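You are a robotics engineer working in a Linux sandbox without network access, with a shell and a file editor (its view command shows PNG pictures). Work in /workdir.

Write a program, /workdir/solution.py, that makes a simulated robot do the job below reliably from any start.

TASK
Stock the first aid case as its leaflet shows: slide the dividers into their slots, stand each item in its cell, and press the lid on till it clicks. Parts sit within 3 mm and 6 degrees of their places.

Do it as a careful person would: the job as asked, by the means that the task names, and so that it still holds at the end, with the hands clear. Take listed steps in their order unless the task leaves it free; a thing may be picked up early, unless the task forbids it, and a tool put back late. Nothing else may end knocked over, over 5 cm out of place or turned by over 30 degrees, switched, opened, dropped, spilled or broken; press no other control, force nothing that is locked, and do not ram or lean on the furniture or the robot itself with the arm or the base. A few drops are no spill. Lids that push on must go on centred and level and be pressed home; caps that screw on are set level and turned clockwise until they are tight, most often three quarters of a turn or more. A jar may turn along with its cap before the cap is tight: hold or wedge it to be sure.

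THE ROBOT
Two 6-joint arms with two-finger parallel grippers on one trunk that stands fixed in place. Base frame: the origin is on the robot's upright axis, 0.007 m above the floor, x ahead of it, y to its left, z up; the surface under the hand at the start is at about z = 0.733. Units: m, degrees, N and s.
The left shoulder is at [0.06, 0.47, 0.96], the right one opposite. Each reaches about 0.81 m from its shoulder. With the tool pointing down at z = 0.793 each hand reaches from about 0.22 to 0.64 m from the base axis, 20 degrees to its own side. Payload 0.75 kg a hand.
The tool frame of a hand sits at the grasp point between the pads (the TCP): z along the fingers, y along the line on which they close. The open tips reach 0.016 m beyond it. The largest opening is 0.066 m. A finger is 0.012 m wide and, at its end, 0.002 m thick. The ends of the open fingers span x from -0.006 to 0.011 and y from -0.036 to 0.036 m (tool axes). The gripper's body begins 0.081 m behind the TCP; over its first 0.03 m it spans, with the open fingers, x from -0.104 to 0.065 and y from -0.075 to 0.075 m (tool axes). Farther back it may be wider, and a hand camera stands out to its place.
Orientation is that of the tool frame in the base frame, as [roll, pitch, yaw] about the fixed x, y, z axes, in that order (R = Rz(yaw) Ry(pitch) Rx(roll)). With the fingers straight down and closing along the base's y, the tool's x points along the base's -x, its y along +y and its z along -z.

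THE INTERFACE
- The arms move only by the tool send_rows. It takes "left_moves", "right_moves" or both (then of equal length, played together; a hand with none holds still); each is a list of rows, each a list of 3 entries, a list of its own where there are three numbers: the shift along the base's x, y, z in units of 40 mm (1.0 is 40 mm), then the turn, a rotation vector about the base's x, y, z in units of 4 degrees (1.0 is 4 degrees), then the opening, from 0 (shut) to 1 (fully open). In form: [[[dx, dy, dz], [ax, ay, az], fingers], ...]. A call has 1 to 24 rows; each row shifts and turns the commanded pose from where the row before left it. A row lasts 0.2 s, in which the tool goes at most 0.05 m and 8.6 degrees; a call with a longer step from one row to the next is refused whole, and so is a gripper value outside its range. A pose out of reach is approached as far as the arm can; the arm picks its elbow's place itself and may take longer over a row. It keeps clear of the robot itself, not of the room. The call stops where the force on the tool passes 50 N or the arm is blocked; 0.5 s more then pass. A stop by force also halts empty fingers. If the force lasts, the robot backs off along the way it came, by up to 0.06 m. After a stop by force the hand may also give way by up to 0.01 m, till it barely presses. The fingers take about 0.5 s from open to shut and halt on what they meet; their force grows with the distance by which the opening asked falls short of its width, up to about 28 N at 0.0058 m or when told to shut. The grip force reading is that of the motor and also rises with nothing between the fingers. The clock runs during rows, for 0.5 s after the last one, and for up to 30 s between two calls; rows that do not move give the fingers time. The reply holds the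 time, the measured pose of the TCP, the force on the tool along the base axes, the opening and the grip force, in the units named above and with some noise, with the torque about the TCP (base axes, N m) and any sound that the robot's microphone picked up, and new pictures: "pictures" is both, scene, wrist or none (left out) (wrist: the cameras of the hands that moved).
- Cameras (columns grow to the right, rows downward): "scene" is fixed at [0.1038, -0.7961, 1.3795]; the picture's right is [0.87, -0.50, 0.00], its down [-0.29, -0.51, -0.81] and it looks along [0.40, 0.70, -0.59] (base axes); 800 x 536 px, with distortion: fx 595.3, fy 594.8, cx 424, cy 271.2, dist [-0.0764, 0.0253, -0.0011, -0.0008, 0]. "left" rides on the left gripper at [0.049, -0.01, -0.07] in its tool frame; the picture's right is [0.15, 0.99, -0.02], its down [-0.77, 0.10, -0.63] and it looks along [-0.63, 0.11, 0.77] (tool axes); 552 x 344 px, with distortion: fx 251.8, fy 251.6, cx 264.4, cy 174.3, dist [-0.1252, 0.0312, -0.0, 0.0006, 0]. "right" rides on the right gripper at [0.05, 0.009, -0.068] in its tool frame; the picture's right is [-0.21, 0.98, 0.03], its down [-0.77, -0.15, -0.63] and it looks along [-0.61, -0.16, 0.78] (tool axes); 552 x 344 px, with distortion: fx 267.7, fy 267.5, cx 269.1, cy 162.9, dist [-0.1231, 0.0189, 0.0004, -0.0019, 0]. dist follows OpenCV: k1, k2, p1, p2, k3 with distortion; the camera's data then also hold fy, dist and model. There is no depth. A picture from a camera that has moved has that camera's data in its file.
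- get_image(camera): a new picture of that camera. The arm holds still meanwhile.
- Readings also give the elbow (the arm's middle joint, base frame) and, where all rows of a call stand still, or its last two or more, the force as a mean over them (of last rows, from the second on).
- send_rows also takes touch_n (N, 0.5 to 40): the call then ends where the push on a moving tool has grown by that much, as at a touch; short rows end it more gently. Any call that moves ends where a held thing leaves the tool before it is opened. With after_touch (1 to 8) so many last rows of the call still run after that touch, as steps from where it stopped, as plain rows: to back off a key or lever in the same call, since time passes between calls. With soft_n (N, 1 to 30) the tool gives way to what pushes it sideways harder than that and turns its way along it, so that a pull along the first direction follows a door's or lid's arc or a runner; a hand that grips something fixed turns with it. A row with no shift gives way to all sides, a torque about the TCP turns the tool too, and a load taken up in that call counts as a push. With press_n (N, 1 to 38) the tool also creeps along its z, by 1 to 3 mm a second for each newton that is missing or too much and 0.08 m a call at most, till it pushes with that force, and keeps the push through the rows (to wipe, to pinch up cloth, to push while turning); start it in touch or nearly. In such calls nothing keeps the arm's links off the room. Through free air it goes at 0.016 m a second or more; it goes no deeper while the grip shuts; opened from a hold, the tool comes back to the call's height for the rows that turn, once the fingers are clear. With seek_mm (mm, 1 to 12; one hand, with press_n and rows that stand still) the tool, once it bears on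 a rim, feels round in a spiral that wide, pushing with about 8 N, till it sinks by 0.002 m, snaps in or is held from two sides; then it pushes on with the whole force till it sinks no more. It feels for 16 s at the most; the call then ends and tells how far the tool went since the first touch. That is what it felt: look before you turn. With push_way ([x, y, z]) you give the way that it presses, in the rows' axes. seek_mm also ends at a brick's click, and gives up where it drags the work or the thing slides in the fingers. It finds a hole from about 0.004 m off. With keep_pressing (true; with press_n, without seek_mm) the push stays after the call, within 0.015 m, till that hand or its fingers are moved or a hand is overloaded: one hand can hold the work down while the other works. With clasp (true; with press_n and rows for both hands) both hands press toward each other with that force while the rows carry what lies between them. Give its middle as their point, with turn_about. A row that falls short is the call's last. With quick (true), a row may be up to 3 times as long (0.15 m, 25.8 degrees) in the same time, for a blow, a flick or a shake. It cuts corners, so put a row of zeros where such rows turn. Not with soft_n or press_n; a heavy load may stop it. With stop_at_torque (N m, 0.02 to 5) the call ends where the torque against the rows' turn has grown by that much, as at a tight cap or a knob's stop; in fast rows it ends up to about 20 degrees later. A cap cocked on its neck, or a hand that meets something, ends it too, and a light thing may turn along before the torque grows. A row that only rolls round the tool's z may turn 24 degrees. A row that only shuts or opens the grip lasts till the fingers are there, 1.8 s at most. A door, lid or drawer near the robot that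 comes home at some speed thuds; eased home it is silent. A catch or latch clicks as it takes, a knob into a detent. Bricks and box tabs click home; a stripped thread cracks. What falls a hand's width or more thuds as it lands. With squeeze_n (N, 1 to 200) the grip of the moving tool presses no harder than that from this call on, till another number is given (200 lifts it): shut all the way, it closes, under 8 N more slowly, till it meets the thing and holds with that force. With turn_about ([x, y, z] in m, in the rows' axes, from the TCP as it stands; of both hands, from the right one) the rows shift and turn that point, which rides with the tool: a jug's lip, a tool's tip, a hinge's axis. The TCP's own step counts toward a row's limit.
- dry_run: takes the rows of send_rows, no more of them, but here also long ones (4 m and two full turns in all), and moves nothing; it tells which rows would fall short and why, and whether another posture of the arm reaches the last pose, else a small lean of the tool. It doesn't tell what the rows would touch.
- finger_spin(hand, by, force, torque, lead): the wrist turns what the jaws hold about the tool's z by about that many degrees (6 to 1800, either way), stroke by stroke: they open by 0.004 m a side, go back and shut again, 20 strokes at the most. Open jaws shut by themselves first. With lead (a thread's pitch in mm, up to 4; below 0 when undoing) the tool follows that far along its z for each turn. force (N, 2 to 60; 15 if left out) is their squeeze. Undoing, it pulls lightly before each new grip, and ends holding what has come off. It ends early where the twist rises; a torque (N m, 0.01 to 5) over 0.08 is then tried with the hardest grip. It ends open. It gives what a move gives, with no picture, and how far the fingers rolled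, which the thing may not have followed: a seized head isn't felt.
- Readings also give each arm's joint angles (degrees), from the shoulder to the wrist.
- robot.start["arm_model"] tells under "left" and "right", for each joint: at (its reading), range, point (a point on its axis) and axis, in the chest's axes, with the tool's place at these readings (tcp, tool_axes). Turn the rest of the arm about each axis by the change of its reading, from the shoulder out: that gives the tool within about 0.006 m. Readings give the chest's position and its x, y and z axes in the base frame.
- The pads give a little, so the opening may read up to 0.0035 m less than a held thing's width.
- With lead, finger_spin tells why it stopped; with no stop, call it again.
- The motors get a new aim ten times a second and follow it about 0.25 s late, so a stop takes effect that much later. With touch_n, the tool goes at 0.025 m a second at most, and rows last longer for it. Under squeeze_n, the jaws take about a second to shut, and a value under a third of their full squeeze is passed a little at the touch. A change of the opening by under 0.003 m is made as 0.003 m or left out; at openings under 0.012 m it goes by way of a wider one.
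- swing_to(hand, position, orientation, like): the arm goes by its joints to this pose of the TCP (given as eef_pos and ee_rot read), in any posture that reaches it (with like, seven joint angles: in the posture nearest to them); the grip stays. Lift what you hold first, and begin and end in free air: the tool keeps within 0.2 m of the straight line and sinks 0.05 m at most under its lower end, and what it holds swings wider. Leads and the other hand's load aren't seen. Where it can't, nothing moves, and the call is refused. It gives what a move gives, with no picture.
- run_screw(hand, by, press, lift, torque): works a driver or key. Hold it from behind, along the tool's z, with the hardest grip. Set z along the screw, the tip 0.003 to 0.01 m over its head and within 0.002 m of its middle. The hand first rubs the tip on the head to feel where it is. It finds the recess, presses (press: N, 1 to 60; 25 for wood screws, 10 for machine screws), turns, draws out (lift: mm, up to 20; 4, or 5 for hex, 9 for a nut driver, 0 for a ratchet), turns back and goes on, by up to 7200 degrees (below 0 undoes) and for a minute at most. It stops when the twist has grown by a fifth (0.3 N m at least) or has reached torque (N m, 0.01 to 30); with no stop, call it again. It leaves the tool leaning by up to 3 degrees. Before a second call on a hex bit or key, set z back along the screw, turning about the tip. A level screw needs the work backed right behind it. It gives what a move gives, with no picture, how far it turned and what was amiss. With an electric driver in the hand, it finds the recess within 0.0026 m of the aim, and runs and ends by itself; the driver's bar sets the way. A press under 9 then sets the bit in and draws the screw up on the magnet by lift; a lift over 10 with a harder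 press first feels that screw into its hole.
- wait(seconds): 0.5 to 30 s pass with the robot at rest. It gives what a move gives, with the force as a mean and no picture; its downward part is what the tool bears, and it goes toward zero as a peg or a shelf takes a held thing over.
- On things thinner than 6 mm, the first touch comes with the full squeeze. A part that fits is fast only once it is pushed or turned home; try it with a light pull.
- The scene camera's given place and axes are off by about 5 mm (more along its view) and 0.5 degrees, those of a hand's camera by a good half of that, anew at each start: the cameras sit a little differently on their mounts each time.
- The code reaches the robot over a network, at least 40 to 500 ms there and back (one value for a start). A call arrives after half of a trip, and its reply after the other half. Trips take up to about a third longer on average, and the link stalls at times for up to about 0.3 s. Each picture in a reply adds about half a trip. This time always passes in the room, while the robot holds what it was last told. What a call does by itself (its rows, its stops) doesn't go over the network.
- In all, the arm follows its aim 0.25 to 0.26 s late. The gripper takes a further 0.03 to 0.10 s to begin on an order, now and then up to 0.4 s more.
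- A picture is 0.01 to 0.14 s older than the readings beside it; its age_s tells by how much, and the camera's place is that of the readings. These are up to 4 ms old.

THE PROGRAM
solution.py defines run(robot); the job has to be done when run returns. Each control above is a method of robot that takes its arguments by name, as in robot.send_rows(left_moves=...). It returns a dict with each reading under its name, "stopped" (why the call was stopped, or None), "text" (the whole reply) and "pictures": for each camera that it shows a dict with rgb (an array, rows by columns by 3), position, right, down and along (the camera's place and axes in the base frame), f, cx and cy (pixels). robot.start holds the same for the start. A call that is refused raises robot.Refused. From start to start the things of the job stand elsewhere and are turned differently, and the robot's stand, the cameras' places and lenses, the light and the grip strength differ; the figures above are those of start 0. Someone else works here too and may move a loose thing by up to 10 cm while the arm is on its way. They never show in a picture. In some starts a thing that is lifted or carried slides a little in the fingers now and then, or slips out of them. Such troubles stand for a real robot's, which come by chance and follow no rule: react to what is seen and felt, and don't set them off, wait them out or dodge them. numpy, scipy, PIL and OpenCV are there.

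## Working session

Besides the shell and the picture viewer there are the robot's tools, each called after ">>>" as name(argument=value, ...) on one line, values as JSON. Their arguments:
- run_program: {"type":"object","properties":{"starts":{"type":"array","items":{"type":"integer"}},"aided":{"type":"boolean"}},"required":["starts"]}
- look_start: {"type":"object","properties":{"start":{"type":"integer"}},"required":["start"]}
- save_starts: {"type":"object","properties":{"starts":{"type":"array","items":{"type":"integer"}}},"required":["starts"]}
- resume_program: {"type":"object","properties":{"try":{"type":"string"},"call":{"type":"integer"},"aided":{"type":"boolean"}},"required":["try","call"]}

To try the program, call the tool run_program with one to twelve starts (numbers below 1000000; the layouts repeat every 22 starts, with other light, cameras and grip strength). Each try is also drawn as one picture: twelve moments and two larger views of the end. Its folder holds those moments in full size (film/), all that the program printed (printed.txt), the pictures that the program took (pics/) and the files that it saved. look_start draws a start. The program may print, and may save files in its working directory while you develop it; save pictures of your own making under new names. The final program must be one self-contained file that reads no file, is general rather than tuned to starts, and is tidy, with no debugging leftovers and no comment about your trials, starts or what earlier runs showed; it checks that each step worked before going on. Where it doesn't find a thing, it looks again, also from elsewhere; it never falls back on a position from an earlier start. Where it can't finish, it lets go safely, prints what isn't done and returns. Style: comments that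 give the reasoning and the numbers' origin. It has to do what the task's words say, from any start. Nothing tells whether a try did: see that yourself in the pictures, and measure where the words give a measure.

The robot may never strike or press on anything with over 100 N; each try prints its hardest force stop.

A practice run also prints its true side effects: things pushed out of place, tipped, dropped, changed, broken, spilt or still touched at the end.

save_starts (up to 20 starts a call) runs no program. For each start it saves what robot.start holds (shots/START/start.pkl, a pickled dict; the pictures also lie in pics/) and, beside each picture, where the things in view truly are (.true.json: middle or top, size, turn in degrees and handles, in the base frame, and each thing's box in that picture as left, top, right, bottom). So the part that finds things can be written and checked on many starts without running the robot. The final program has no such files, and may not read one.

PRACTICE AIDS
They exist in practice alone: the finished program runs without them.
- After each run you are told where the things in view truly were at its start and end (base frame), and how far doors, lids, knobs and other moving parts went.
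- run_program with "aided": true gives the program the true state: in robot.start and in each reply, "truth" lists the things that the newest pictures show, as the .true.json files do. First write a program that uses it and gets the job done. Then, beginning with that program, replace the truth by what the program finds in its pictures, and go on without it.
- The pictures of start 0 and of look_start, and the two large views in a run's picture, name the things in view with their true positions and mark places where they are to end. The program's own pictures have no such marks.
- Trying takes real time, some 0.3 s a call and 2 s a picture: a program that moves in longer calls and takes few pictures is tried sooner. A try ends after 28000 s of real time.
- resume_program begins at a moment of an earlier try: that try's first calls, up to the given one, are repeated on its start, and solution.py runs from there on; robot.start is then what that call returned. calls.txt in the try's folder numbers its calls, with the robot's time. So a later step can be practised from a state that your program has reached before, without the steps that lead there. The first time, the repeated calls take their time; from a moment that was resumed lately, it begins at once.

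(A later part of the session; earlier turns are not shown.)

```bash
cd /workdir && wc -l src/*.py tail_dev.py && cat build.sh
```

```text
  215 src/10_geom.py
  131 src/15_models.py
  273 src/20_vision.py
  222 src/30_arm.py
   69 src/40_case.py
   42 src/42_leaflet.py
  133 src/45_plan.py
  202 src/50_bench.py
  264 src/60_job.py
   98 tail_dev.py
 1649 total
#!/bin/sh
# build.sh dev | final
cd /workdir
if [ "$1" = final ]; then cat src/*.py | grep -v '#DEV$' > solution.py; else cat src/*.py tail_dev.py $2 > solution.py; fi
python3 -m py_compile solution.py && wc -l solution.py
```

```bash
cd /workdir && cat src/10_geom.py src/15_models.py
```

```text
import collections
import copy
import functools
import itertools

import cv2
import numpy as np
from scipy import linalg, ndimage, optimize
from scipy.spatial import ConvexHull
from scipy.spatial.transform import Rotation

MM = 0.001
DEG = np.pi / 180
UP = np.array([0.0, 0.0, 1.0])
OPEN = 66 * MM


# ----------------------------------------------------------------------------
# Poses (4 x 4 matrices) and solids
# ----------------------------------------------------------------------------

def pose(place=(0, 0, 0), turn=(0, 0, 0)):
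    """The pose with this origin and this rotation (a rotation vector or a matrix)."""
    out = np.eye(4)
    turn = np.asarray(turn, float)
    out[:3, :3] = turn if turn.ndim == 2 else cv2.Rodrigues(turn)[0]
    out[:3, 3] = place
    return out


def upright(x, y, z, yaw=0.0):
    return pose((x, y, z), (0, 0, yaw))


def inverse(frame):
    return pose(-frame[:3, :3].T @ frame[:3, 3], frame[:3, :3].T)


def carry(frame, points):
    """Points given in a frame, in the coordinates that the frame is given in."""
    return np.asarray(points, float) @ frame[:3, :3].T + frame[:3, 3]


def yaw_of(frame):
    return np.arctan2(frame[1, 0] - frame[0, 1], frame[0, 0] + frame[1, 1])


def tilt_of(frame):
    return np.arccos(np.clip(frame[2, 2], -1, 1))


def wrap(angle, period=2 * np.pi):
    return (angle + period / 2) % period - period / 2


def nudged(frame, step):
    """The frame shifted by step[:3] and turned about its own origin by step[3:]."""
    return pose(frame[:3, 3] + step[:3], pose(turn=step[3:])[:3, :3] @ frame[:3, :3])


def step_to(origin, goal):
    """The step for which nudged(origin, step) is the goal."""
    turn = Rotation.from_matrix(goal[:3, :3] @ origin[:3, :3].T).as_rotvec()
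    return np.r_[goal[:3, 3] - origin[:3, 3], turn]


def raised(frame, by):
    return pose((0, 0, by)) @ frame


def unit(vectors):
    return vectors / np.maximum(np.linalg.norm(vectors, axis=-1, keepdims=True), 1e-12)


def spread(shift, turn):
    return np.repeat([shift, turn], 3)


class Estimate:
    """Unknown numbers and how well they are known (a Kalman filter)."""

    def __init__(self, mean, deviations):
        self.mean, self.covariance = np.array(mean, float), np.diag(np.square(deviations))

    def loosen(self, part, deviations):
        self.covariance[part, part] += np.diag(np.square(deviations))

    def surprise(self, terms, miss, noise):
        """By how many standard deviations a measurement misses what was expected."""
        return np.sqrt(miss @ np.linalg.solve(terms @ self.covariance @ terms.T + noise, miss))

    def update(self, terms, miss, noise):
        gain = np.linalg.solve(terms @ self.covariance @ terms.T + noise, terms @ self.covariance).T
        self.mean += gain @ miss
        kept = np.eye(len(self.mean)) - gain @ terms
        self.covariance = kept @ self.covariance @ kept.T + gain @ noise @ gain.T


class Solid:
    """A convex piece of one colour: the hull of the corners (given in mm)."""

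    def __init__(self, colour, corners):
        self.colour = colour
        self.corners = np.asarray(corners, float) * MM
        self.middle = (self.corners.min(0) + self.corners.max(0)) / 2
        self.radius = np.linalg.norm(self.corners - self.middle, axis=1).max()
        hull = ConvexHull(self.corners)
        self.planes = np.unique(hull.equations.round(7), axis=0)
        ends, faces = [], []
        for i, (triangle, neighbours) in enumerate(zip(hull.simplices, hull.neighbors)):
            for k, j in enumerate(neighbours):
                if i < j and hull.equations[i, :3] @ hull.equations[j, :3] < 0.9999:
                    ends.append(self.corners[np.delete(triangle, k)])
                    faces.append(hull.equations[[i, j]])
        self.edge_ends, self.edge_faces = np.array(ends), np.array(faces)

    def depth(self, eye, rays):
        """How far each unit ray goes till it meets the solid (inf where it misses)."""
        out = np.full(len(rays), np.inf)
        to_middle = self.middle - eye
        near = np.flatnonzero(to_middle @ to_middle - (rays @ to_middle) ** 2 < self.radius ** 2)
        if len(near):
            slope = rays[near] @ self.planes[:, :3].T + 1e-12
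            reach = -(self.planes[:, :3] @ eye + self.planes[:, 3]) / slope
            enter = np.where(slope < 0, reach, 0).max(1)
            leave = np.where(slope > 0, reach, np.inf).min(1)
            out[near] = np.where(enter < leave, enter, np.inf)
        return out

    def distance(self, points):
        """A lower bound of each point's distance from the solid; below zero inside it."""
        return (points @ self.planes[:, :3].T + self.planes[:, 3]).max(1)


@functools.lru_cache(maxsize=None)
def skin_of(solids, spacing):
    """Points on the solids' surfaces, about so far apart."""
    points = [solid.corners for solid in solids]
    for solid in solids:
        for triangle in solid.corners[ConvexHull(solid.corners).simplices]:
            steps = int(3 * np.ptp(triangle, axis=0).max() / spacing) + 1
            a, b = np.triu_indices(steps + 1)
            points.append(np.c_[a, b - a, steps - b] @ triangle / steps)
    points = np.concatenate(points)
    return points[np.unique(np.round(points / spacing), axis=0, return_index=True)[1]]


def block(colour, xs, ys, zs):
    return Solid(colour, list(itertools.product(xs, ys, zs)))


def drum(colour, *rings):
    """A round solid about z through the rings (diameter, height)."""
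    angles = np.arange(32) * np.pi / 16
    return Solid(colour, [(d / 2 * np.cos(a), d / 2 * np.sin(a), z) for d, z in rings for a in angles])


def span(size):
    return -size / 2, size / 2


class Thing:
    """Solids that move as one, and where they are believed to be."""

    def __init__(self, name, solids, frame=None):
        self.name, self.solids, self.frame = name, tuple(solids), frame
        self.corners = np.concatenate([solid.corners for solid in solids])
        self.edge_ends = np.concatenate([solid.edge_ends for solid in solids])
        self.edge_faces = np.concatenate([solid.edge_faces for solid in solids])
        self.size = np.ptp(self.corners, axis=0)
        self.colour = solids[0].colour
        self.sign = self        # the shape by which it is spotted from above

    def at(self, frame):
        twin = copy.copy(self)
        twin.frame = frame
        return twin

    @property
    def place(self):
        return self.frame[:3, 3]

    @property
    def middle(self):
        return carry(self.frame, self.corners.min(0) + self.size / 2)

    @property
    def inner_points(self):
        """Points spread through the parts that have the thing's main colour."""
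        points = self.corners.min(0) + self.size * np.random.default_rng(0).random((1500, 3))
        inside = [solid.distance(points) < 0 for solid in self.solids if solid.colour == self.colour]
        return carry(self.frame, points[np.any(inside, 0)])

    def outline(self, eye):
        """The ends of the edges that can show from the eye: silhouettes and creases."""
        normals = self.edge_faces[..., :3]
        facing = normals @ carry(inverse(self.frame), eye) + self.edge_faces[..., 3] > 0
        sharp = np.sum(normals[:, 0] * normals[:, 1], 1) < 0.6
        return carry(self.frame, self.edge_ends[(facing[:, 0] != facing[:, 1]) | (facing[:, 0] & sharp)])

    def distance(self, points):
        local = carry(inverse(self.frame), points)
        return np.min([solid.distance(local) for solid in self.solids], axis=0)


def cast(things, eye, rays):
    """How far each ray goes till it meets one of the things, and the colour there ('' for none)."""
    depths, colours = np.full(len(rays), np.inf), np.full(len(rays), '', 'U8')
    for thing in things:
        local_eye, local_rays = carry(inverse(thing.frame), eye), rays @ thing.frame[:3, :3]
        for solid in thing.solids:
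            depth = solid.depth(local_eye, local_rays)
            nearer = depth < depths
            depths[nearer], colours[nearer] = depth[nearer], solid.colour
    return depths, colours


# ----------------------------------------------------------------------------
# The hand and the kit. Sizes are in mm, as measured on them with the hands' cameras.
# Each part's origin is in the middle of its foot.
# ----------------------------------------------------------------------------

DOWN = np.diag([-1.0, 1.0, -1.0])       # fingers down, the hand's camera toward the robot
TIP = np.array([3.5, 0, 16]) * MM       # the middle of the fingers' ends, in the tool's frame
# The gripper's rail, motor and spare bracket, each with some 4 mm added for safety.
HAND = (block('hidden', span(76), span(158), (-115, -77)), block('hidden', span(68), span(76), (-230, -115)),
        block('hidden', (-108, -34), span(52), (-144, -86)))
CAMERA = (block('hidden', span(28), span(26), (-24, 2)),)      # in its own frame


def hand_pose(place, heading, lean=0.0, sideways=0.0):
    """The tool pointing down, its tip swung by `lean` toward `heading`; it closes across that."""
    turn = pose(turn=(0, 0, heading)) @ pose(turn=(sideways, 0, 0)) @ pose(turn=(0, -lean, 0))
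    return pose(place, turn[:3, :3] @ DOWN)


@functools.lru_cache(maxsize=None)
def make_fingers(gap):
    """In the tool's frame. The fingers are wedges, and only their tips close on each other."""
    wedge = [(x, y, 16) for x in (-1.3, 8.4) for y in (0, 2.2)]
    wedge += [(x, y, -40) for x in (-21.1, 19.9) for y in (5.4, 25.8)]
    root = [(x, y, -40) for x in (-21.1, 21) for y in (5.4, 26)]
    root += [(x, y, z) for x in (-27, 29) for y in (6, 29) for z in (-47, -81)]
    return Thing('fingers', [Solid(colour, [(x, side * (gap / 2 + y), z) for x, y, z in corners])
                             for side in (-1, 1) for colour, corners in (('finger', wedge), ('hidden', root))])


class Part(Thing):
    """A thing to be handled, with all poses of the tool (`grips`, in its frame) that can hold it.

    A hold is the place for the fingers' ends, the hand's heading (degrees), the width there, and
    how much less it is liked than the best. The hand may lean in each, also `sideways`.
    `turns` are the rotations that leave the part looking the same; `squeeze` is in newtons.
    """

    def __init__(self, name, solids, holds, sideways=(0,), turns=2, squeeze=200):
        super().__init__(name, solids)
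        self.turns = np.array([upright(0, 0, 0, 2 * np.pi * k / turns) for k in range(turns)])
        self.squeeze = squeeze
        ways = np.array([(*place, *rest, lean, side) for place, *rest in holds
                         for lean in range(-140, 141, 5) for side in sideways])
        self.grips = np.array([hand_pose(way[:3] * MM, *way[[3, 6, 7]] * DEG) for way in ways]) @ pose(-TIP)
        self.widths, self.drawbacks = ways[:, 4] * MM, ways[:, 5]
        self.plain = (ways[:, 5] == 0) & np.isin(ways[:, 6], (0, 15, 25, 35, 40, 45, 50)) & (ways[:, 7] % 10 == 0)


PITCH, UNITS = 25, 10           # each row of the case is ten units long, with slots between them
ROW = 35.1                      # from the spine's middle to a row's
FLOOR, RIM = 6, 36              # heights in the case
FAR, NEAR = 1, -1               # the rows; the near one lies along the wall with the label


def make_case():
    """x runs to the right and y away from the label; grey ribs with chamfers form the slots."""
    length, width = 249.6, 128.2    # inside
    solids = [block('white', span(length), span(width), (2.6, FLOOR))]
    holds = [((side * 128.3, y, 21), 90, 7, 1.5) for side in (-1, 1) for y in (-45, -25, 25)]       # end walls
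    for k in range(UNITS):
        left, right = (k - UNITS / 2) * PITCH + np.array([1.85, PITCH - 1.85])
        profile = [(x, z) for x in (left, right) for z in (FLOOR, RIM - 3)]
        profile += [(left + 1.6, RIM), (right - 1.6, RIM)]
        for ys in (span(20), (width / 2 - 4.4, width / 2), (-width / 2, 4.4 - width / 2)):
            solids.append(Solid('rib', [(x, y, z) for y in ys for x, z in profile]))
        if k:
            solids.append(block('white', (left - 5.3, left + 1.6), span(12.2), (FLOOR, RIM)))
        holds.append((((left + right) / 2, 0, 18), 0, 20, abs(k - 4.5) / 4))                    # spine
    for side in (-1, 1):
        for out, zs in ((np.array([0, 2.5]), (2.6, RIM)), (np.array([2.5, 7]), (26.6, 27.2))):  # wall, flange
            solids.append(block('white', span(length + 2 * out[1]), side * (width / 2 + out), zs))
            solids.append(block('white', side * (length / 2 + out), span(width + 2 * out[0]), zs))
    return Part('case', solids, holds)


def carton(name, colour, length, height):
    """Held above the case's rim and its own middle, and gently; a thin one also by its faces."""
    holds = [((0, 0, 37), 0, 43.6, 0), ((0, 0, height - 12), 0, 43.6, 0.4)]
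    holds += [((0, 0, 49), 90, length, 0.6)] * (length < 20)
    return Part(name, [block(colour, span(length), span(43.6), (0, height))], holds, (-15, -7, 0, 7, 15), squeeze=10)


def round_item(name, colour, width, band, top, *cap):
    """The label has a white `band` between these heights; `top` gives the body's upper rings."""
    solids = [drum(colour, (width, band[1]), *top), drum('label', (width, band[0]), (width, band[1])),
              drum(colour, (width - 8 * bool(cap), 0), (width - 3 * bool(cap), band[0])), *cap]
    return Part(name, solids, [((0, 0, 37), 0, width, 0), ((0, 0, 43), 0, width, 0.4)], turns=24, squeeze=14 if cap else 5)


CASE = make_case()
DIVIDER = Part('divider', [block('orange', span(2.9), span(57), (0, 28.6)),
                           block('orange', span(2.9), span(25.4), (28.6, 43.7))],
               [((0, 0, 30), 90, 2.9, 0), ((0, 0, 36), 90, 2.9, 0.4)])
ITEMS = [
    carton('exam glove box', 'purple', 65.6, 62),
    carton('gauze pad box', 'green', 65.6, 58),
    carton('bandage strip box', 'red', 16.7, 66),
    carton('alcohol wipe box', 'yellow', 16.7, 60),
    round_item('burn gel jar', 'pink', 42.3, (6, 14), [(42.3, 40), (41, 42)], drum('pink', (41.8, 42), (41.8, 55.7))),
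    round_item('cotton ball jar', 'grey', 42.3, (6, 14), [(42.3, 41), (41, 43)], drum('grey', (41.8, 43), (41.8, 55.7))),
    round_item('elastic bandage', 'beige', 41.6, (20.3, 34.8), [(41.6, 55)]),
    round_item('cold spray can', 'teal', 40, (6.5, 16.8), [(40, 49), (37, 53)], drum('teal', (38, 53), (38, 72.2))),
    round_item('eye wash bottle', 'blue', 39.6, (5.5, 15.6), [(39.6, 45.6), (33.6, 50.2)],
               drum('blue', (25.6, 50.2), (25.6, 67.9))),
    round_item('iodine bottle', 'brown', 38.6, (6.1, 16.3), [(38.6, 46.8), (34, 52.6)],
               drum('black', (23.7, 52.6), (23.7, 69.9))),
]
LID = Part('lid', [block('green', span(99), span(15), (75.5, 85))]
           + [block('green', (side * 38.7, side * 49.5), span(15), (58.3, 75.5)) for side in (-1, 1)]
           + [block('clear', span(262.4), span(140), (0, 58.3))], [((0, 0, 68), 0, 15, 0)], range(-30, 31, 10))
LID.sign = Thing('lid', LID.solids[:3])
TRAYS = {'left': Thing('item tray', [block('white', span(284), span(254), (6, 8))]),
         'right': Thing('divider tray', [block('white', span(290), span(328), (6, 8))])}

SHEET = pose(turn=(60 * DEG, 0, 0))     # the leaflet leans back; y runs up the sheet
PANEL = SHEET @ pose((134.5 * MM, 64.3 * MM, 0))     # its drawing of the stocked case from above
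PANEL_SCALE = 0.464
LEAFLET = Thing('leaflet', [Solid(colour, carry(SHEET, list(itertools.product(*sides)))) for colour, *sides in (
    ('white', span(421.4), (0, 301), (-1, 0)), ('rib', (73.3, 195.8), (31.4, 97.2), (0, 0.1)))])
LEAFLET.sign = Thing('leaflet', [block('white', span(421), (0, 24), (0, 6))])
# Till they have been seen, things may stand anywhere round the case, and the leaflet behind it.
UNSEEN = Thing('unseen', [block('hidden', span(1400), span(700), (0, 95)),
                          Solid('hidden', [(x, y, z) for x in span(560) for y, z in ((100, 0), (250, 270), (400, 0))])])
# The items' colours in print, over the mean red, green and blue of the whole drawing.
INKS = {'purple': (1.14, 0.99, 1.31), 'green': (0.92, 1.20, 0.96), 'red': (1.26, 0.76, 0.69),
        'yellow': (1.33, 1.25, 0.70), 'pink': (1.36, 1.05, 1.21), 'grey': (0.99, 1.00, 1.04),
        'beige': (0.94, 0.88, 0.78), 'teal': (0.61, 1.09, 1.14), 'blue': (0.62, 0.82, 1.14),
        'brown': (0.77, 0.70, 0.67)}
```

```bash
cd /workdir && cat src/20_vision.py
```

```text
# ----------------------------------------------------------------------------
# Seeing: known shapes are matched to the pictures' edges; colour only tells them apart
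# ----------------------------------------------------------------------------

# Hue and its leeway (degrees), least and most saturation, with the case's white as neutral.
COLOURS = {
    'white': (0, 180, 0.0, 0.16), 'rib': (0, 180, 0.0, 0.3), 'finger': (0, 180, 0.0, 1.0),
    'clear': (0, 180, 0.0, 0.35), 'label': (0, 180, 0.0, 0.3),
    'grey': (0, 180, 0.0, 0.09), 'black': (0, 180, 0.0, 0.25), 'orange': (26, 10, 0.48, 1.0),
    'red': (3, 10, 0.42, 1.0), 'pink': (328, 22, 0.17, 0.55), 'brown': (16, 12, 0.3, 0.8),
    'beige': (36, 12, 0.18, 0.42), 'yellow': (52, 12, 0.3, 1.0), 'green': (127, 14, 0.25, 1.0),
    'teal': (180, 14, 0.33, 1.0), 'blue': (216, 11, 0.33, 1.0), 'purple': (276, 13, 0.22, 1.0),
}
DARKNESS = {'finger': 2, 'rib': 1}      # darker than the background, and than white
GRID = 1.5 * MM                         # of the maps seen from above


def sample(image, pixels, method=cv2.INTER_LINEAR):
    """The image's values at a two-dimensional array of pixel positions."""
    return cv2.remap(image, pixels.astype(np.float32), None, method, borderMode=cv2.BORDER_REPLICATE)


def likeness(rgb, colour):
    """How well each pixel goes with the colour, from 0 to 1."""
    hue, saturation, _ = cv2.split(cv2.cvtColor(np.maximum(rgb, 0) + np.float32(6), cv2.COLOR_RGB2HSV))
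    middle, leeway, least, most = COLOURS[colour]
    off_hue = np.maximum(np.abs(wrap(hue - middle, 360)) - leeway, 0) / 10
    off_saturation = np.maximum(np.maximum(least - saturation, saturation - most), 0) / 0.08
    return np.exp(-off_hue ** 2 - off_saturation ** 2)


class View:
    """A picture from a hand's camera, and where that hand was."""

    def __init__(self, arm, picture):
        self.arm, self.angles, self.gap = arm, arm.angles, arm.gap
        self.raw = np.asarray(picture['rgb'])
        self.focal = np.array([picture['f'], picture['fy']])
        self.centre = np.array([picture['cx'], picture['cy']])
        self.distortion = np.array(picture['dist'], float)
        self.refresh()

    def refresh(self, tool=None):
        """Takes up what is known by now of the arm and its camera."""
        self.rgb = (self.raw / self.arm.white).astype(np.float32)
        self.tool = self.arm.true_pose(self.angles) if tool is None else tool
        self.frame = self.tool @ self.arm.mount
        self.eye = self.frame[:3, 3]
        self.fingers = make_fingers(round(self.gap / MM)).at(self.tool)

    def project(self, points):
        local = carry(inverse(self.frame), points)
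        x, y = np.moveaxis(local[..., :2] / np.maximum(local[..., 2:], 1e-4), -1, 0)
        k1, k2, p1, p2, k3 = self.distortion
        r2 = np.minimum(x * x + y * y, 3.0)     # the lens model holds only a little beyond the corners
        gain = 1 + r2 * (k1 + r2 * (k2 + r2 * k3)) + 2 * (p1 * np.clip(y, -2, 2) + p2 * np.clip(x, -2, 2))
        return np.stack([x * gain + p2 * r2, y * gain + p1 * r2], -1) * self.focal + self.centre

    def rays(self, pixels):
        flat = cv2.undistortPointsIter(((pixels - self.centre) / self.focal).reshape(-1, 1, 2), np.eye(3),
                                       self.distortion, None, None, (3, 20, 1e-7))[:, 0]
        return unit(np.c_[flat, np.ones(len(flat))]) @ self.frame[:3, :3].T

    def holds(self, pixels, border=3):
        return np.all((pixels > border) & (pixels < np.array(self.raw.shape[1::-1]) - 1 - border), -1)

    def open_sight(self):
        """At a quarter of the picture's size: 1 where the fingers aren't in the way."""
        pixels = np.stack(np.meshgrid(*[np.arange(0.0, size, 4) for size in self.raw.shape[1::-1]]), -1)
        clear = np.isinf(cast([self.fingers], self.eye, self.rays(pixels))[0])
        return cv2.erode(clear.reshape(pixels.shape[:2]).astype(np.float32), np.ones((3, 3)))

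    def rectified(self, points):
        """The picture drawn on a grid of points, and where it really shows them."""
        pixels = self.project(points)
        return sample(self.rgb, pixels), sample(self.open_sight, pixels / 4) * self.holds(pixels)


class Outline:
    """Points on the edges of a thing that show in a view, some pixels apart."""

    def __init__(self, view, thing, others):
        self.view, self.count = view, 0
        ends = thing.outline(view.eye)
        lengths = np.linalg.norm(np.cross(*unit(ends - view.eye).swapaxes(0, 1)), axis=1) * view.focal[0]
        points, along = spaced(ends, lengths, np.clip(lengths.sum() / 300, 2, 6))
        pixels = view.project(points)
        inside = view.holds(pixels)
        if not inside.any():
            return
        points, along, pixels = points[inside], along[inside], pixels[inside]
        slopes = (view.project(points[:, None] + 1e-5 * np.eye(3)) - pixels[:, None]) / 1e-5
        normals = unit(np.einsum('nk,nkj->nj', along, slopes))[:, ::-1] * [1, -1]
        across = pixels + np.array([-1.5, -0.1, 0.1, 1.5])[:, None, None] * normals
        hiders = [] if thing.name == 'fingers' else [view.fingers, *others]
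        depths, colours = (a.reshape(4, -1) for a in cast([thing], view.eye, view.rays(across)))
        hidden = cast(hiders, view.eye, view.rays(pixels + (across[::3] - pixels) * 2))[0].reshape(2, -1)
        distances = np.linalg.norm(points - view.eye, axis=1)
        # An edge shows where the colour changes or the surface bends, unless another lies too near.
        bent = np.abs(depths[0] + depths[3] - 2 * distances) > 0.5 * distances / view.focal[0]
        keep = (depths[1:3].max(0) > distances - MM) & (depths[1:3].min(0) > distances - 3 * MM)
        keep &= (hidden.min(0) > distances) & (colours[0] == colours[1]) & (colours[2] == colours[3])
        keep &= (bent | (colours[0] != colours[3])) & np.all(colours != 'hidden', 0) & np.any(colours != '', 0)
        keep &= (colours[0] != colours[3]) | ~np.isin(colours[0], list(DARKNESS))
        self.count, self.pixels, self.normals = keep.sum(), pixels[keep], normals[keep]
        self.colours, self.points = colours[::3, keep], points[keep]
        shifts = np.einsum('nkj,nj->nk', slopes[keep], self.normals)
        self.terms = np.c_[shifts, np.cross(self.points - thing.place, shifts)]     # pixels per step

    def search(self, reach):
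        """How far along each normal the picture shows such an edge, and whether it does at all."""
        offsets = np.arange(-reach - 1.5, reach + 1.6, 0.5)
        strips = sample(self.view.rgb, self.pixels[:, None] + offsets[:, None] * self.normals[:, None],
                        cv2.INTER_CUBIC)
        change = ndimage.gaussian_filter1d(strips, 1.2, axis=1, order=1, mode='nearest')[:, 3:-3]
        contrast = np.linalg.norm(change, axis=2)
        fitting = np.ones_like(contrast)
        for before, after in set(zip(*self.colours)):
            rows = (self.colours[0] == before) & (self.colours[1] == after)
            for colour, other, part in ((before, after, slice(0, -6)), (after, before, slice(6, None))):
                like = likeness(strips[rows, part], colour or other)
                fitting[rows] *= 0.25 + (like if colour else 1 - like)
            fitting[rows] *= change[rows].sum(2) * (DARKNESS.get(before, 0) - DARKNESS.get(after, 0)) >= 0
        low, peak, high = contrast[:, :-2], contrast[:, 1:-1], contrast[:, 2:]
        offsets = offsets[4:-4] + 0.25 * (low - high) / np.minimum(low - 2 * peak + high, -1e-6)
        merit = np.where((peak >= high) & (peak > low) & (peak > 3),
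                         np.sqrt(peak) * fitting[:, 1:-1] * np.exp(-np.minimum((offsets / reach) ** 2, 4) / 2), 0)
        found = merit.max(1) > 0
        return np.where(found, offsets[np.arange(self.count), merit.argmax(1)], 0), found


def spaced(ends, lengths, spacing):
    """Evenly spaced points on line segments, and the segments' directions there."""
    totals = np.cumsum(lengths)
    marks = np.arange(spacing / 2, totals[-1], spacing)
    edge = np.searchsorted(totals, marks)
    along = ends[edge, 1] - ends[edge, 0]
    return ends[edge, 0] + along * ((totals[edge] - marks) / lengths[edge])[:, None], unit(along)


ON_TABLE = np.diag([10 * MM, 10 * MM, 1.5 * MM, 0, 0, 10 * DEG])
ANYHOW = np.diag(spread(20 * MM, 5 * DEG))


class Fit:
    """A thing moved till its edges lie on those in the views.

    The columns of `freedom` are the steps by which its pose may be off. `support` is the share of
    its outline that the pictures confirm, `covariance` how well that fixes its pose.
    """

    def __init__(self, thing, views, others=(), freedom=ON_TABLE, reaches=(5, 3, 2), amounts=(0,) * 6):
        self.views, self.others, self.thing = views, others, thing.at(nudged(thing.frame, freedom @ amounts))
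        self.guess = thing.frame  #DEV
        self.support, self.count, self.covariance = 0.0, 0, freedom @ freedom.T
        for reach in reaches:
            outlines = [outline for view in views if (outline := Outline(view, self.thing, others)).count]
            if not outlines:
                self.support, self.count = 0.0, 0
                return
            terms = np.concatenate([outline.terms for outline in outlines]) @ freedom
            offsets, found = map(np.concatenate, zip(*(outline.search(reach) for outline in outlines)))
            offsets = offsets + terms @ amounts
            # Neighbours err alike, so a view counts as 40 points at most, good to half a pixel.
            worth = found * min(1, 40 * len(outlines) / len(found)) / 0.5 ** 2
            for scale in np.array([0.6, 0.4, 0.3, 0.2, 0.2]) * reach:
                weights = worth / (1 + ((offsets - terms @ amounts) / scale) ** 2)
                normal = terms.T @ (terms * weights[:, None]) + np.eye(len(amounts))
                amounts = np.linalg.solve(normal, terms.T @ (weights * offsets))
            self.thing.frame = nudged(thing.frame, freedom @ amounts)
            self.count, self.covariance = len(found), freedom @ np.linalg.solve(normal, freedom.T)
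            self.support = np.sum(found * np.exp(-((offsets - terms @ amounts) / 1.2) ** 2)) / (len(found) + 5)

    def colouring(self):
        """How well the pixels that the thing covers go with its colours."""
        total, count = 0.0, 1e-9
        for view in self.views:
            for colour, rgb in covered(view, self.thing, self.others).items():
                total, count = total + likeness(rgb[None], colour).sum(), count + len(rgb)
        return total / count

    @property
    def quality(self):
        return self.support * self.colouring


def covered(view, thing, others=()):
    """For each of the thing's colours, samples of the picture where that colour should show."""
    corners = np.clip(view.project(carry(thing.frame, thing.corners)), 0, np.array(view.raw.shape[1::-1]) - 1)
    pixels = np.stack(np.meshgrid(*np.linspace(corners.min(0), corners.max(0), 36).T), -1)
    rays = view.rays(pixels)
    depths, colours = cast([thing], view.eye, rays)
    shown = (depths < cast([view.fingers, *others], view.eye, rays)[0]) & (colours != 'hidden')
    rgb = sample(view.rgb, pixels).reshape(-1, 3)
    return {colour: rgb[shown & (colours == colour)] for colour in set(colours[shown])}


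class Scan:
    """Looks for shapes in a square of the table, in the views redrawn as from above.

    A thing's top edges fall on each other in all views when these are drawn at the edges' height.
    """

    def __init__(self, views, middle, half_width):
        self.views, self.levels = views, {}
        steps = np.arange(-half_width, half_width, GRID)
        self.places = np.stack(np.meshgrid(middle[0] + steps, middle[1] + steps, indexing='ij'), -1)

    def level(self, height):
        """Each view at that height with its share in each cell, and the edges' mean orientation."""
        key = round(height / (2 * MM))
        if key not in self.levels:
            points = np.dstack([self.places, np.full(self.places.shape[:2], key * 2 * MM)])
            images, shown = zip(*(view.rectified(points) for view in self.views))
            shares = (np.array(shown) / (np.sum(shown, 0) + 0.4)).astype(np.float32)
            edges = 0
            for image, share in zip(images, shares):
                smooth = cv2.GaussianBlur(np.log(image + 25), (0, 0), 0.7)
                slope = cv2.Sobel(smooth, -1, 0, 1) + 1j * cv2.Sobel(smooth, -1, 1, 0)
                edges = edges + share * (slope ** 2).sum(2) / ((np.abs(slope) ** 2).sum(2) + 0.1)
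            self.levels[key] = images, shares, cv2.GaussianBlur(np.dstack([edges.real, edges.imag]), (0, 0), 0.8)
        return self.levels[key]

    @staticmethod
    def summed(image, offsets, weights):
        """For each cell, the weighted sum of the image at these offsets (complex) from it."""
        cells = np.round(np.array([offsets.real, offsets.imag]) / GRID).astype(int)
        half = np.abs(cells).max(1, keepdims=True)
        kernel = np.zeros(2 * half[:, 0] + 1, np.float32)
        np.add.at(kernel, tuple(cells + half), weights)
        return cv2.filter2D(image, -1, kernel, borderType=cv2.BORDER_CONSTANT)

    def candidates(self, thing, yaws, count):
        """The likeliest poses of the thing, which is given at its height over the base's origin."""
        eye, sign = 1000 * UP, thing.sign.at(thing.frame)
        ends = sign.outline(eye)
        rim, along = spaced(ends, np.linalg.norm(np.diff(ends[..., :2], axis=1)[:, 0], axis=1), GRID)
        beside = rim + np.array([-0.5, 0.5])[:, None, None] * MM * unit(np.cross(along, UP))
        depths, colours = (a.reshape(2, -1) for a in cast([sign], eye, unit(beside.reshape(-1, 3) - eye)))
        tops = np.maximum(eye[2] - depths, 0)
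        shows = (colours[0] != colours[1]) | (np.abs(tops[0] - tops[1]) > 4 * MM)
        shows &= np.abs(tops.max(0) - rim[:, 2]) < MM
        rim, normals = rim[shows], unit(along[shows, :2]) @ [1j, -1]
        layers = [(rim[part, :2] @ [1, 1j], normals[part] ** 2 / len(rim), self.level(rim[part, 2].mean())[2])
                  for part in by_height(rim, 8 * MM)]
        body = sign.inner_points
        fills = []
        for part in by_height(body, 12 * MM):
            images, shares, _ = self.level(body[part, 2].mean())
            like = sum(share * likeness(image, thing.colour) for image, share in zip(images, shares))
            fills.append((body[part, :2] @ [1, 1j], like))
        scores = []
        for turn in np.exp(1j * np.asarray(yaws)):
            edges = sum(self.summed(image[..., 0], points * turn, (weights * turn ** 2).real)
                        + self.summed(image[..., 1], points * turn, (weights * turn ** 2).imag)
                        for points, weights, image in layers)
            colour = sum(self.summed(like, points * turn, 1 / len(body)) for points, like in fills)
            scores.append(edges * (0.05 + colour))
        best, which = np.max(scores, 0), np.argmax(scores, 0)
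        peaks = np.argwhere((best == ndimage.maximum_filter(best, 11)) & (best > 0))
        peaks = sorted(map(tuple, peaks), key=lambda cell: -best[cell])[:count]
        self.scores = [best[cell] for cell in peaks]  #DEV
        return [thing.at(upright(*self.places[cell], 0, yaws[which[cell]]) @ thing.frame) for cell in peaks]


def by_height(points, step):
    """Masks that sort the points into layers from the top down; scant layers are left out."""
    layers = ((points[:, 2].max() - points[:, 2]) // step).astype(int)
    return [layers == k for k in np.flatnonzero(np.bincount(layers) > 0.1 * len(points))]
```

```bash
cd /workdir && cat src/30_arm.py
```

```text
# ----------------------------------------------------------------------------
# The arms
# ----------------------------------------------------------------------------

# The ranges in the robot's arm model less 3 to 10 degrees, for the joints' unknown zeros and for
# the lead against friction; the elbow is never straight, nor is the wrist.
JOINT_LIMITS = np.array([[-120, 120], [-60, 78], [22, 160], [-150, 150], [10, 120], [-166, 166]]) * DEG


class Chain:
    """An arm's six joints, with all angles zero when it points straight up."""

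    def __init__(self, start, side):
        model = start['arm_model'][side]
        shoulder, elbow, wrist = np.array(model['point'])[[1, 3, 5]]
        self.lengths = np.linalg.norm(np.diff([shoulder, elbow, wrist, model['tcp']], axis=0), axis=1)
        self.shoulder = shoulder + start['chest position']

    def forward(self, angles):
        """The tool's pose at these joint angles, and its Jacobian."""
        upper, fore, hand = self.lengths
        tool, points, axes = pose(self.shoulder), [], []
        for angle, axis, length in zip(angles, (2, 1, 1, 2, 1, 2), (0, upper, fore, 0, hand, 0)):
            points.append(tool[:3, 3])
            axes.append(tool[:3, axis])
            tool = tool @ pose(turn=np.eye(3)[axis] * angle) @ pose((0, 0, length))
        return tool, np.c_[np.cross(axes, tool[:3, 3] - points), axes].T

    def wrist(self, tools):
        """The wrist's centre, from the shoulder."""
        return tools[..., :3, 3] - self.lengths[2] * tools[..., :3, 2] - self.shoulder

    def angles(self, tools):
        """The joint angles, elbow up, for one pose of the tool or many."""
        upper, fore, _ = self.lengths
        x, y, z = np.moveaxis(self.wrist(tools), -1, 0)
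        bend = np.arccos(np.clip((x * x + y * y + z * z - upper ** 2 - fore ** 2) / (2 * upper * fore), -1, 1))
        swing = np.arctan2(y, x)
        lift = np.arctan2(np.hypot(x, y), z) - np.arctan2(fore * np.sin(bend), upper + fore * np.cos(bend))
        forearm = Rotation.from_euler('ZY', np.stack([swing, lift + bend], -1).reshape(-1, 2))
        rest = forearm.inv().as_matrix().reshape(tools[..., :3, :3].shape) @ tools[..., :3, :3]
        return np.stack([swing, lift, bend, np.arctan2(rest[..., 1, 2], rest[..., 0, 2]),
                         np.arccos(np.clip(rest[..., 2, 2], -1, 1)),
                         np.arctan2(rest[..., 2, 1], -rest[..., 2, 0])], -1)

    def slack(self, tools):
        """The angle that the most strained joint has to spare; below zero out of reach."""
        angles = self.angles(tools)
        return np.minimum(angles - JOINT_LIMITS[:, 0], JOINT_LIMITS[:, 1] - angles).min(-1)

    def within_reach(self, tool):
        """The pose drawn level toward the shoulder as far as the arm's length asks."""
        wrist = self.wrist(tool)
        reach = np.sqrt((self.lengths[:2].sum() * np.cos(JOINT_LIMITS[2, 0] / 2)) ** 2 - wrist[2] ** 2)
        return pose(wrist * [1, 1, 0] * min(0, reach / np.hypot(*wrist[:2]) - 1)) @ tool

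    def line(self, origin, goal, pace):
        """Poses that take the tool along a straight line, eased at both ends.

        It turns as the joints would take it, so that none of them runs into its stop.
        """
        first, last = self.angles(origin), self.angles(goal)
        way = goal[:3, 3] - origin[:3, 3]
        steps = int(np.ceil(max(1, np.linalg.norm(way) / pace, np.abs(last - first).max() / (8 * DEG),
                                np.linalg.norm(step_to(origin, goal)[3:]) / (200 * DEG * pace))))
        shares = np.cumsum([0.5] + [1] * (steps - 1) + [0.5]) / steps
        return [self.within_reach(pose(origin[:3, 3] + share * way,
                                       self.forward(first + share * (last - first))[0][:3, :3]))
                for share in shares[:-1]] + [goal]


class Drive:
    """Sends an arm along poses, leading each joint by what friction and weight hold it back.

    That lag is learned from every free move, as the sum of: the offset between the robot's
    commanded pose and the one kept here (6), a dead band in each joint (6), a dead band that
    grows with the joint's load (6), and a sag that does so (6).
    """

    def __init__(self, robot, side):
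        self.robot, self.side, self.chain = robot, side, Chain(robot.start, side)
        self.read(robot.start)
        self.command, self.opening, self.way = self.reading, OPEN, np.zeros(6)
        self.lag = Estimate(
            np.r_[0, 0, -4 * MM, DEG * np.array([0, .7, 0, .12, .35, .22, .12, .1, .15,
                                                 0, .6, .4, 0, 0, 0, 0, 1.8, 1.6, 0, 0, 0])],
            np.r_[[3 * MM] * 3, DEG * np.repeat([.5, .08, .3, .4], [3, 6, 6, 6])])

    def read(self, reply):
        turn = Rotation.from_euler('xyz', reply[f'{self.side}_ee_rot'], degrees=True)
        self.reply, self.gap = reply, reply[f'{self.side}_finger_gap']
        self.reading = pose(reply[f'{self.side}_eef_pos'], turn.as_matrix())
        self.angles = self.chain.angles(self.reading)

    def lag_terms(self, angles):
        tool, jacobian = self.chain.forward(angles)
        lever = jacobian.T @ np.r_[UP, np.cross(-0.15 * tool[:3, 2], UP)]    # of the hand's weight
        offset = np.linalg.solve(jacobian, linalg.block_diag(np.eye(3), tool[:3, :3]))
        return np.c_[offset, np.diag(self.way), np.diag(self.way * np.abs(lever)), np.diag(lever)]

    def play(self, path, free=True, rest=1, **options):
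        """Runs through these joint angles and rests for some rows. False if the robot stopped it."""
        before = angles = self.angles
        rows = []
        for wanted in path:
            self.way = np.clip(self.way + (wanted - angles) / (0.03 * DEG), -1, 1)
            angles = wanted
            command = self.chain.forward(wanted + self.lag_terms(wanted) @ self.lag.mean)[0]
            step, self.command = step_to(self.command, command), command
            parts = 1 + int(max(np.linalg.norm(step[:3]) / 0.048, np.linalg.norm(step[3:]) / (8.3 * DEG)))
            rows += [step / parts] * parts
        rows = [[(row[:3] / 0.04).tolist(), (row[3:] / (4 * DEG)).tolist(), self.opening / OPEN]
                for row in rows + [np.zeros(6)] * rest]
        pictures = options.pop('pictures', 'none')
        for first in range(0, len(rows), 24):
            self.read(self.robot.send_rows(**{f'{self.side}_moves': rows[first:first + 24]}, **options,
                                           pictures=pictures if first + 24 >= len(rows) else 'none'))
            if self.reply['stopped']:
                self.rebase()
                return False
        if free:
            self.learn(moved=((self.angles - before) * self.way > 0.06 * DEG)
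                       | (np.abs(self.angles - before) > 3 * DEG))
        return True

    def learn(self, moved):
        """Each call ends some 0.6 mm and 0.2 degrees off; a joint that stuck tells little."""
        terms = self.lag_terms(self.angles)
        noise = terms[:, :6] @ np.diag(spread(0.6 * MM, 0.2 * DEG) ** 2) @ terms[:, :6].T
        noise += np.diag(np.where(moved, 0.1, [.15, .8, .4, .2, .2, .2]) * DEG) ** 2
        self.lag.loosen(slice(0, 6), spread(0.1 * MM, 0.02 * DEG))
        self.lag.update(terms, self.chain.angles(self.command) - self.angles - terms @ self.lag.mean, noise)

    def rebase(self):
        """After a stop the robot's commanded pose is the measured one."""
        self.command = self.reading
        self.lag.loosen(slice(0, 6), spread(5 * MM, 1 * DEG))


class Arm(Drive):
    """An arm in true poses: its joints' zeros and its camera's mount are found from the pictures."""

    def __init__(self, robot, side):
        super().__init__(robot, side)
        self.sign = 1 if side == 'left' else -1
        self.zeros, self.white, self.mount = np.zeros(6), np.ones(3), None
        self.home = hand_pose((0.30, self.sign * 0.48, 1.05), 0, -22 * DEG)     # high and aside
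        self.held = None                                                        # in the tool's frame
        if robot.start['t'] > .5: return  #DEV
        self.view()

    def true_pose(self, angles):
        return self.chain.forward(angles + self.zeros)[0]

    @property
    def tool(self):
        return self.true_pose(self.angles)

    def move(self, *goals, pace=0.035, **options):
        """Goes through the poses in straight lines, by `pace` a row. False if the robot stopped it."""
        legs = [self.chain.line(*ends, pace) for ends in zip((self.tool, *goals), goals)]
        return self.follow([tool for leg in legs for tool in leg], **options)

    def follow(self, tools, **options):
        return self.play(self.chain.angles(np.array(tools)) - self.zeros, **options)

    def miss(self, goal):
        """How far the fingers' ends are from where the pose has them: across, and upward."""
        x, y, z = carry(self.tool, TIP) - carry(goal, TIP)
        return np.array([np.hypot(x, y), z])

    def feel(self, *goals, pace=0.008):
        """A move that may meet something; the soft arm then stays behind, and the answer is False."""
        moved = self.move(*goals, pace=pace, free=False)
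        note('      feel', mmdeg(step_to(goals[-1], self.tool)))  #DEV
        return moved and np.all(self.miss(goals[-1]) < 6 * MM)

    def settle(self, goal, across, upward=3 * MM):
        """Where the arm has stopped too far off it takes new run-ups, since friction holds the joints."""
        for _ in range(4):
            if np.all(np.abs(self.miss(goal)) < (across, upward)):
                break
            self.move(raised(goal, 8 * MM), goal, pace=0.008)
            note('      settle', mmdeg(step_to(goal, self.tool)))  #DEV

    def grip(self, opening, **options):
        self.opening = opening
        return self.play([], free=False, **options)

    def skin(self, gap):
        """Points on the hand with its fingers so far apart, and on what it holds."""
        wedge, root = make_fingers(0).solids[2:]
        finger = np.r_[skin_of((wedge,), 3 * MM), skin_of((root,), 7 * MM)] + [0, gap / 2, 0]
        points = [finger, finger * [1, -1, 1], skin_of(HAND, 12 * MM), carry(self.mount, skin_of(CAMERA, 6 * MM))]
        if self.held:
            points.append(carry(self.held.frame, skin_of(self.held.solids, 10 * MM)))
        return np.concatenate(points)

    def view(self):
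        """The picture that came with the last reply."""
        picture = self.reply['pictures'][self.side]
        if self.mount is None:
            axes = Rotation.from_matrix(np.transpose([picture[axis] for axis in ('right', 'down', 'along')]))
            self.mount = inverse(self.reading) @ pose(picture['position'], axes.as_matrix())
        self.last_view = View(self, picture)
        return self.last_view

    def find_mount(self, views):
        """Corrects the camera's given place, some mm off, by where it sees the open fingers."""
        for view in views:
            view.refresh(tool=np.eye(4))
        guesses = [views[0].fingers.at(pose((x * MM, 0, z * MM))) for x in (-2, 2) for z in (-3, 3)]
        freedom = np.diag(spread(5 * MM, 0.2 * DEG))
        fit = max((Fit(guess, views, (), freedom, (24, 24, 12, 6, 3, 2)) for guess in guesses),
                  key=lambda fit: fit.support)
        if fit.support > 0.7:
            self.mount = inverse(fit.thing.frame) @ self.mount
        for view in views:
            view.refresh()
        return fit.support > 0.7
```

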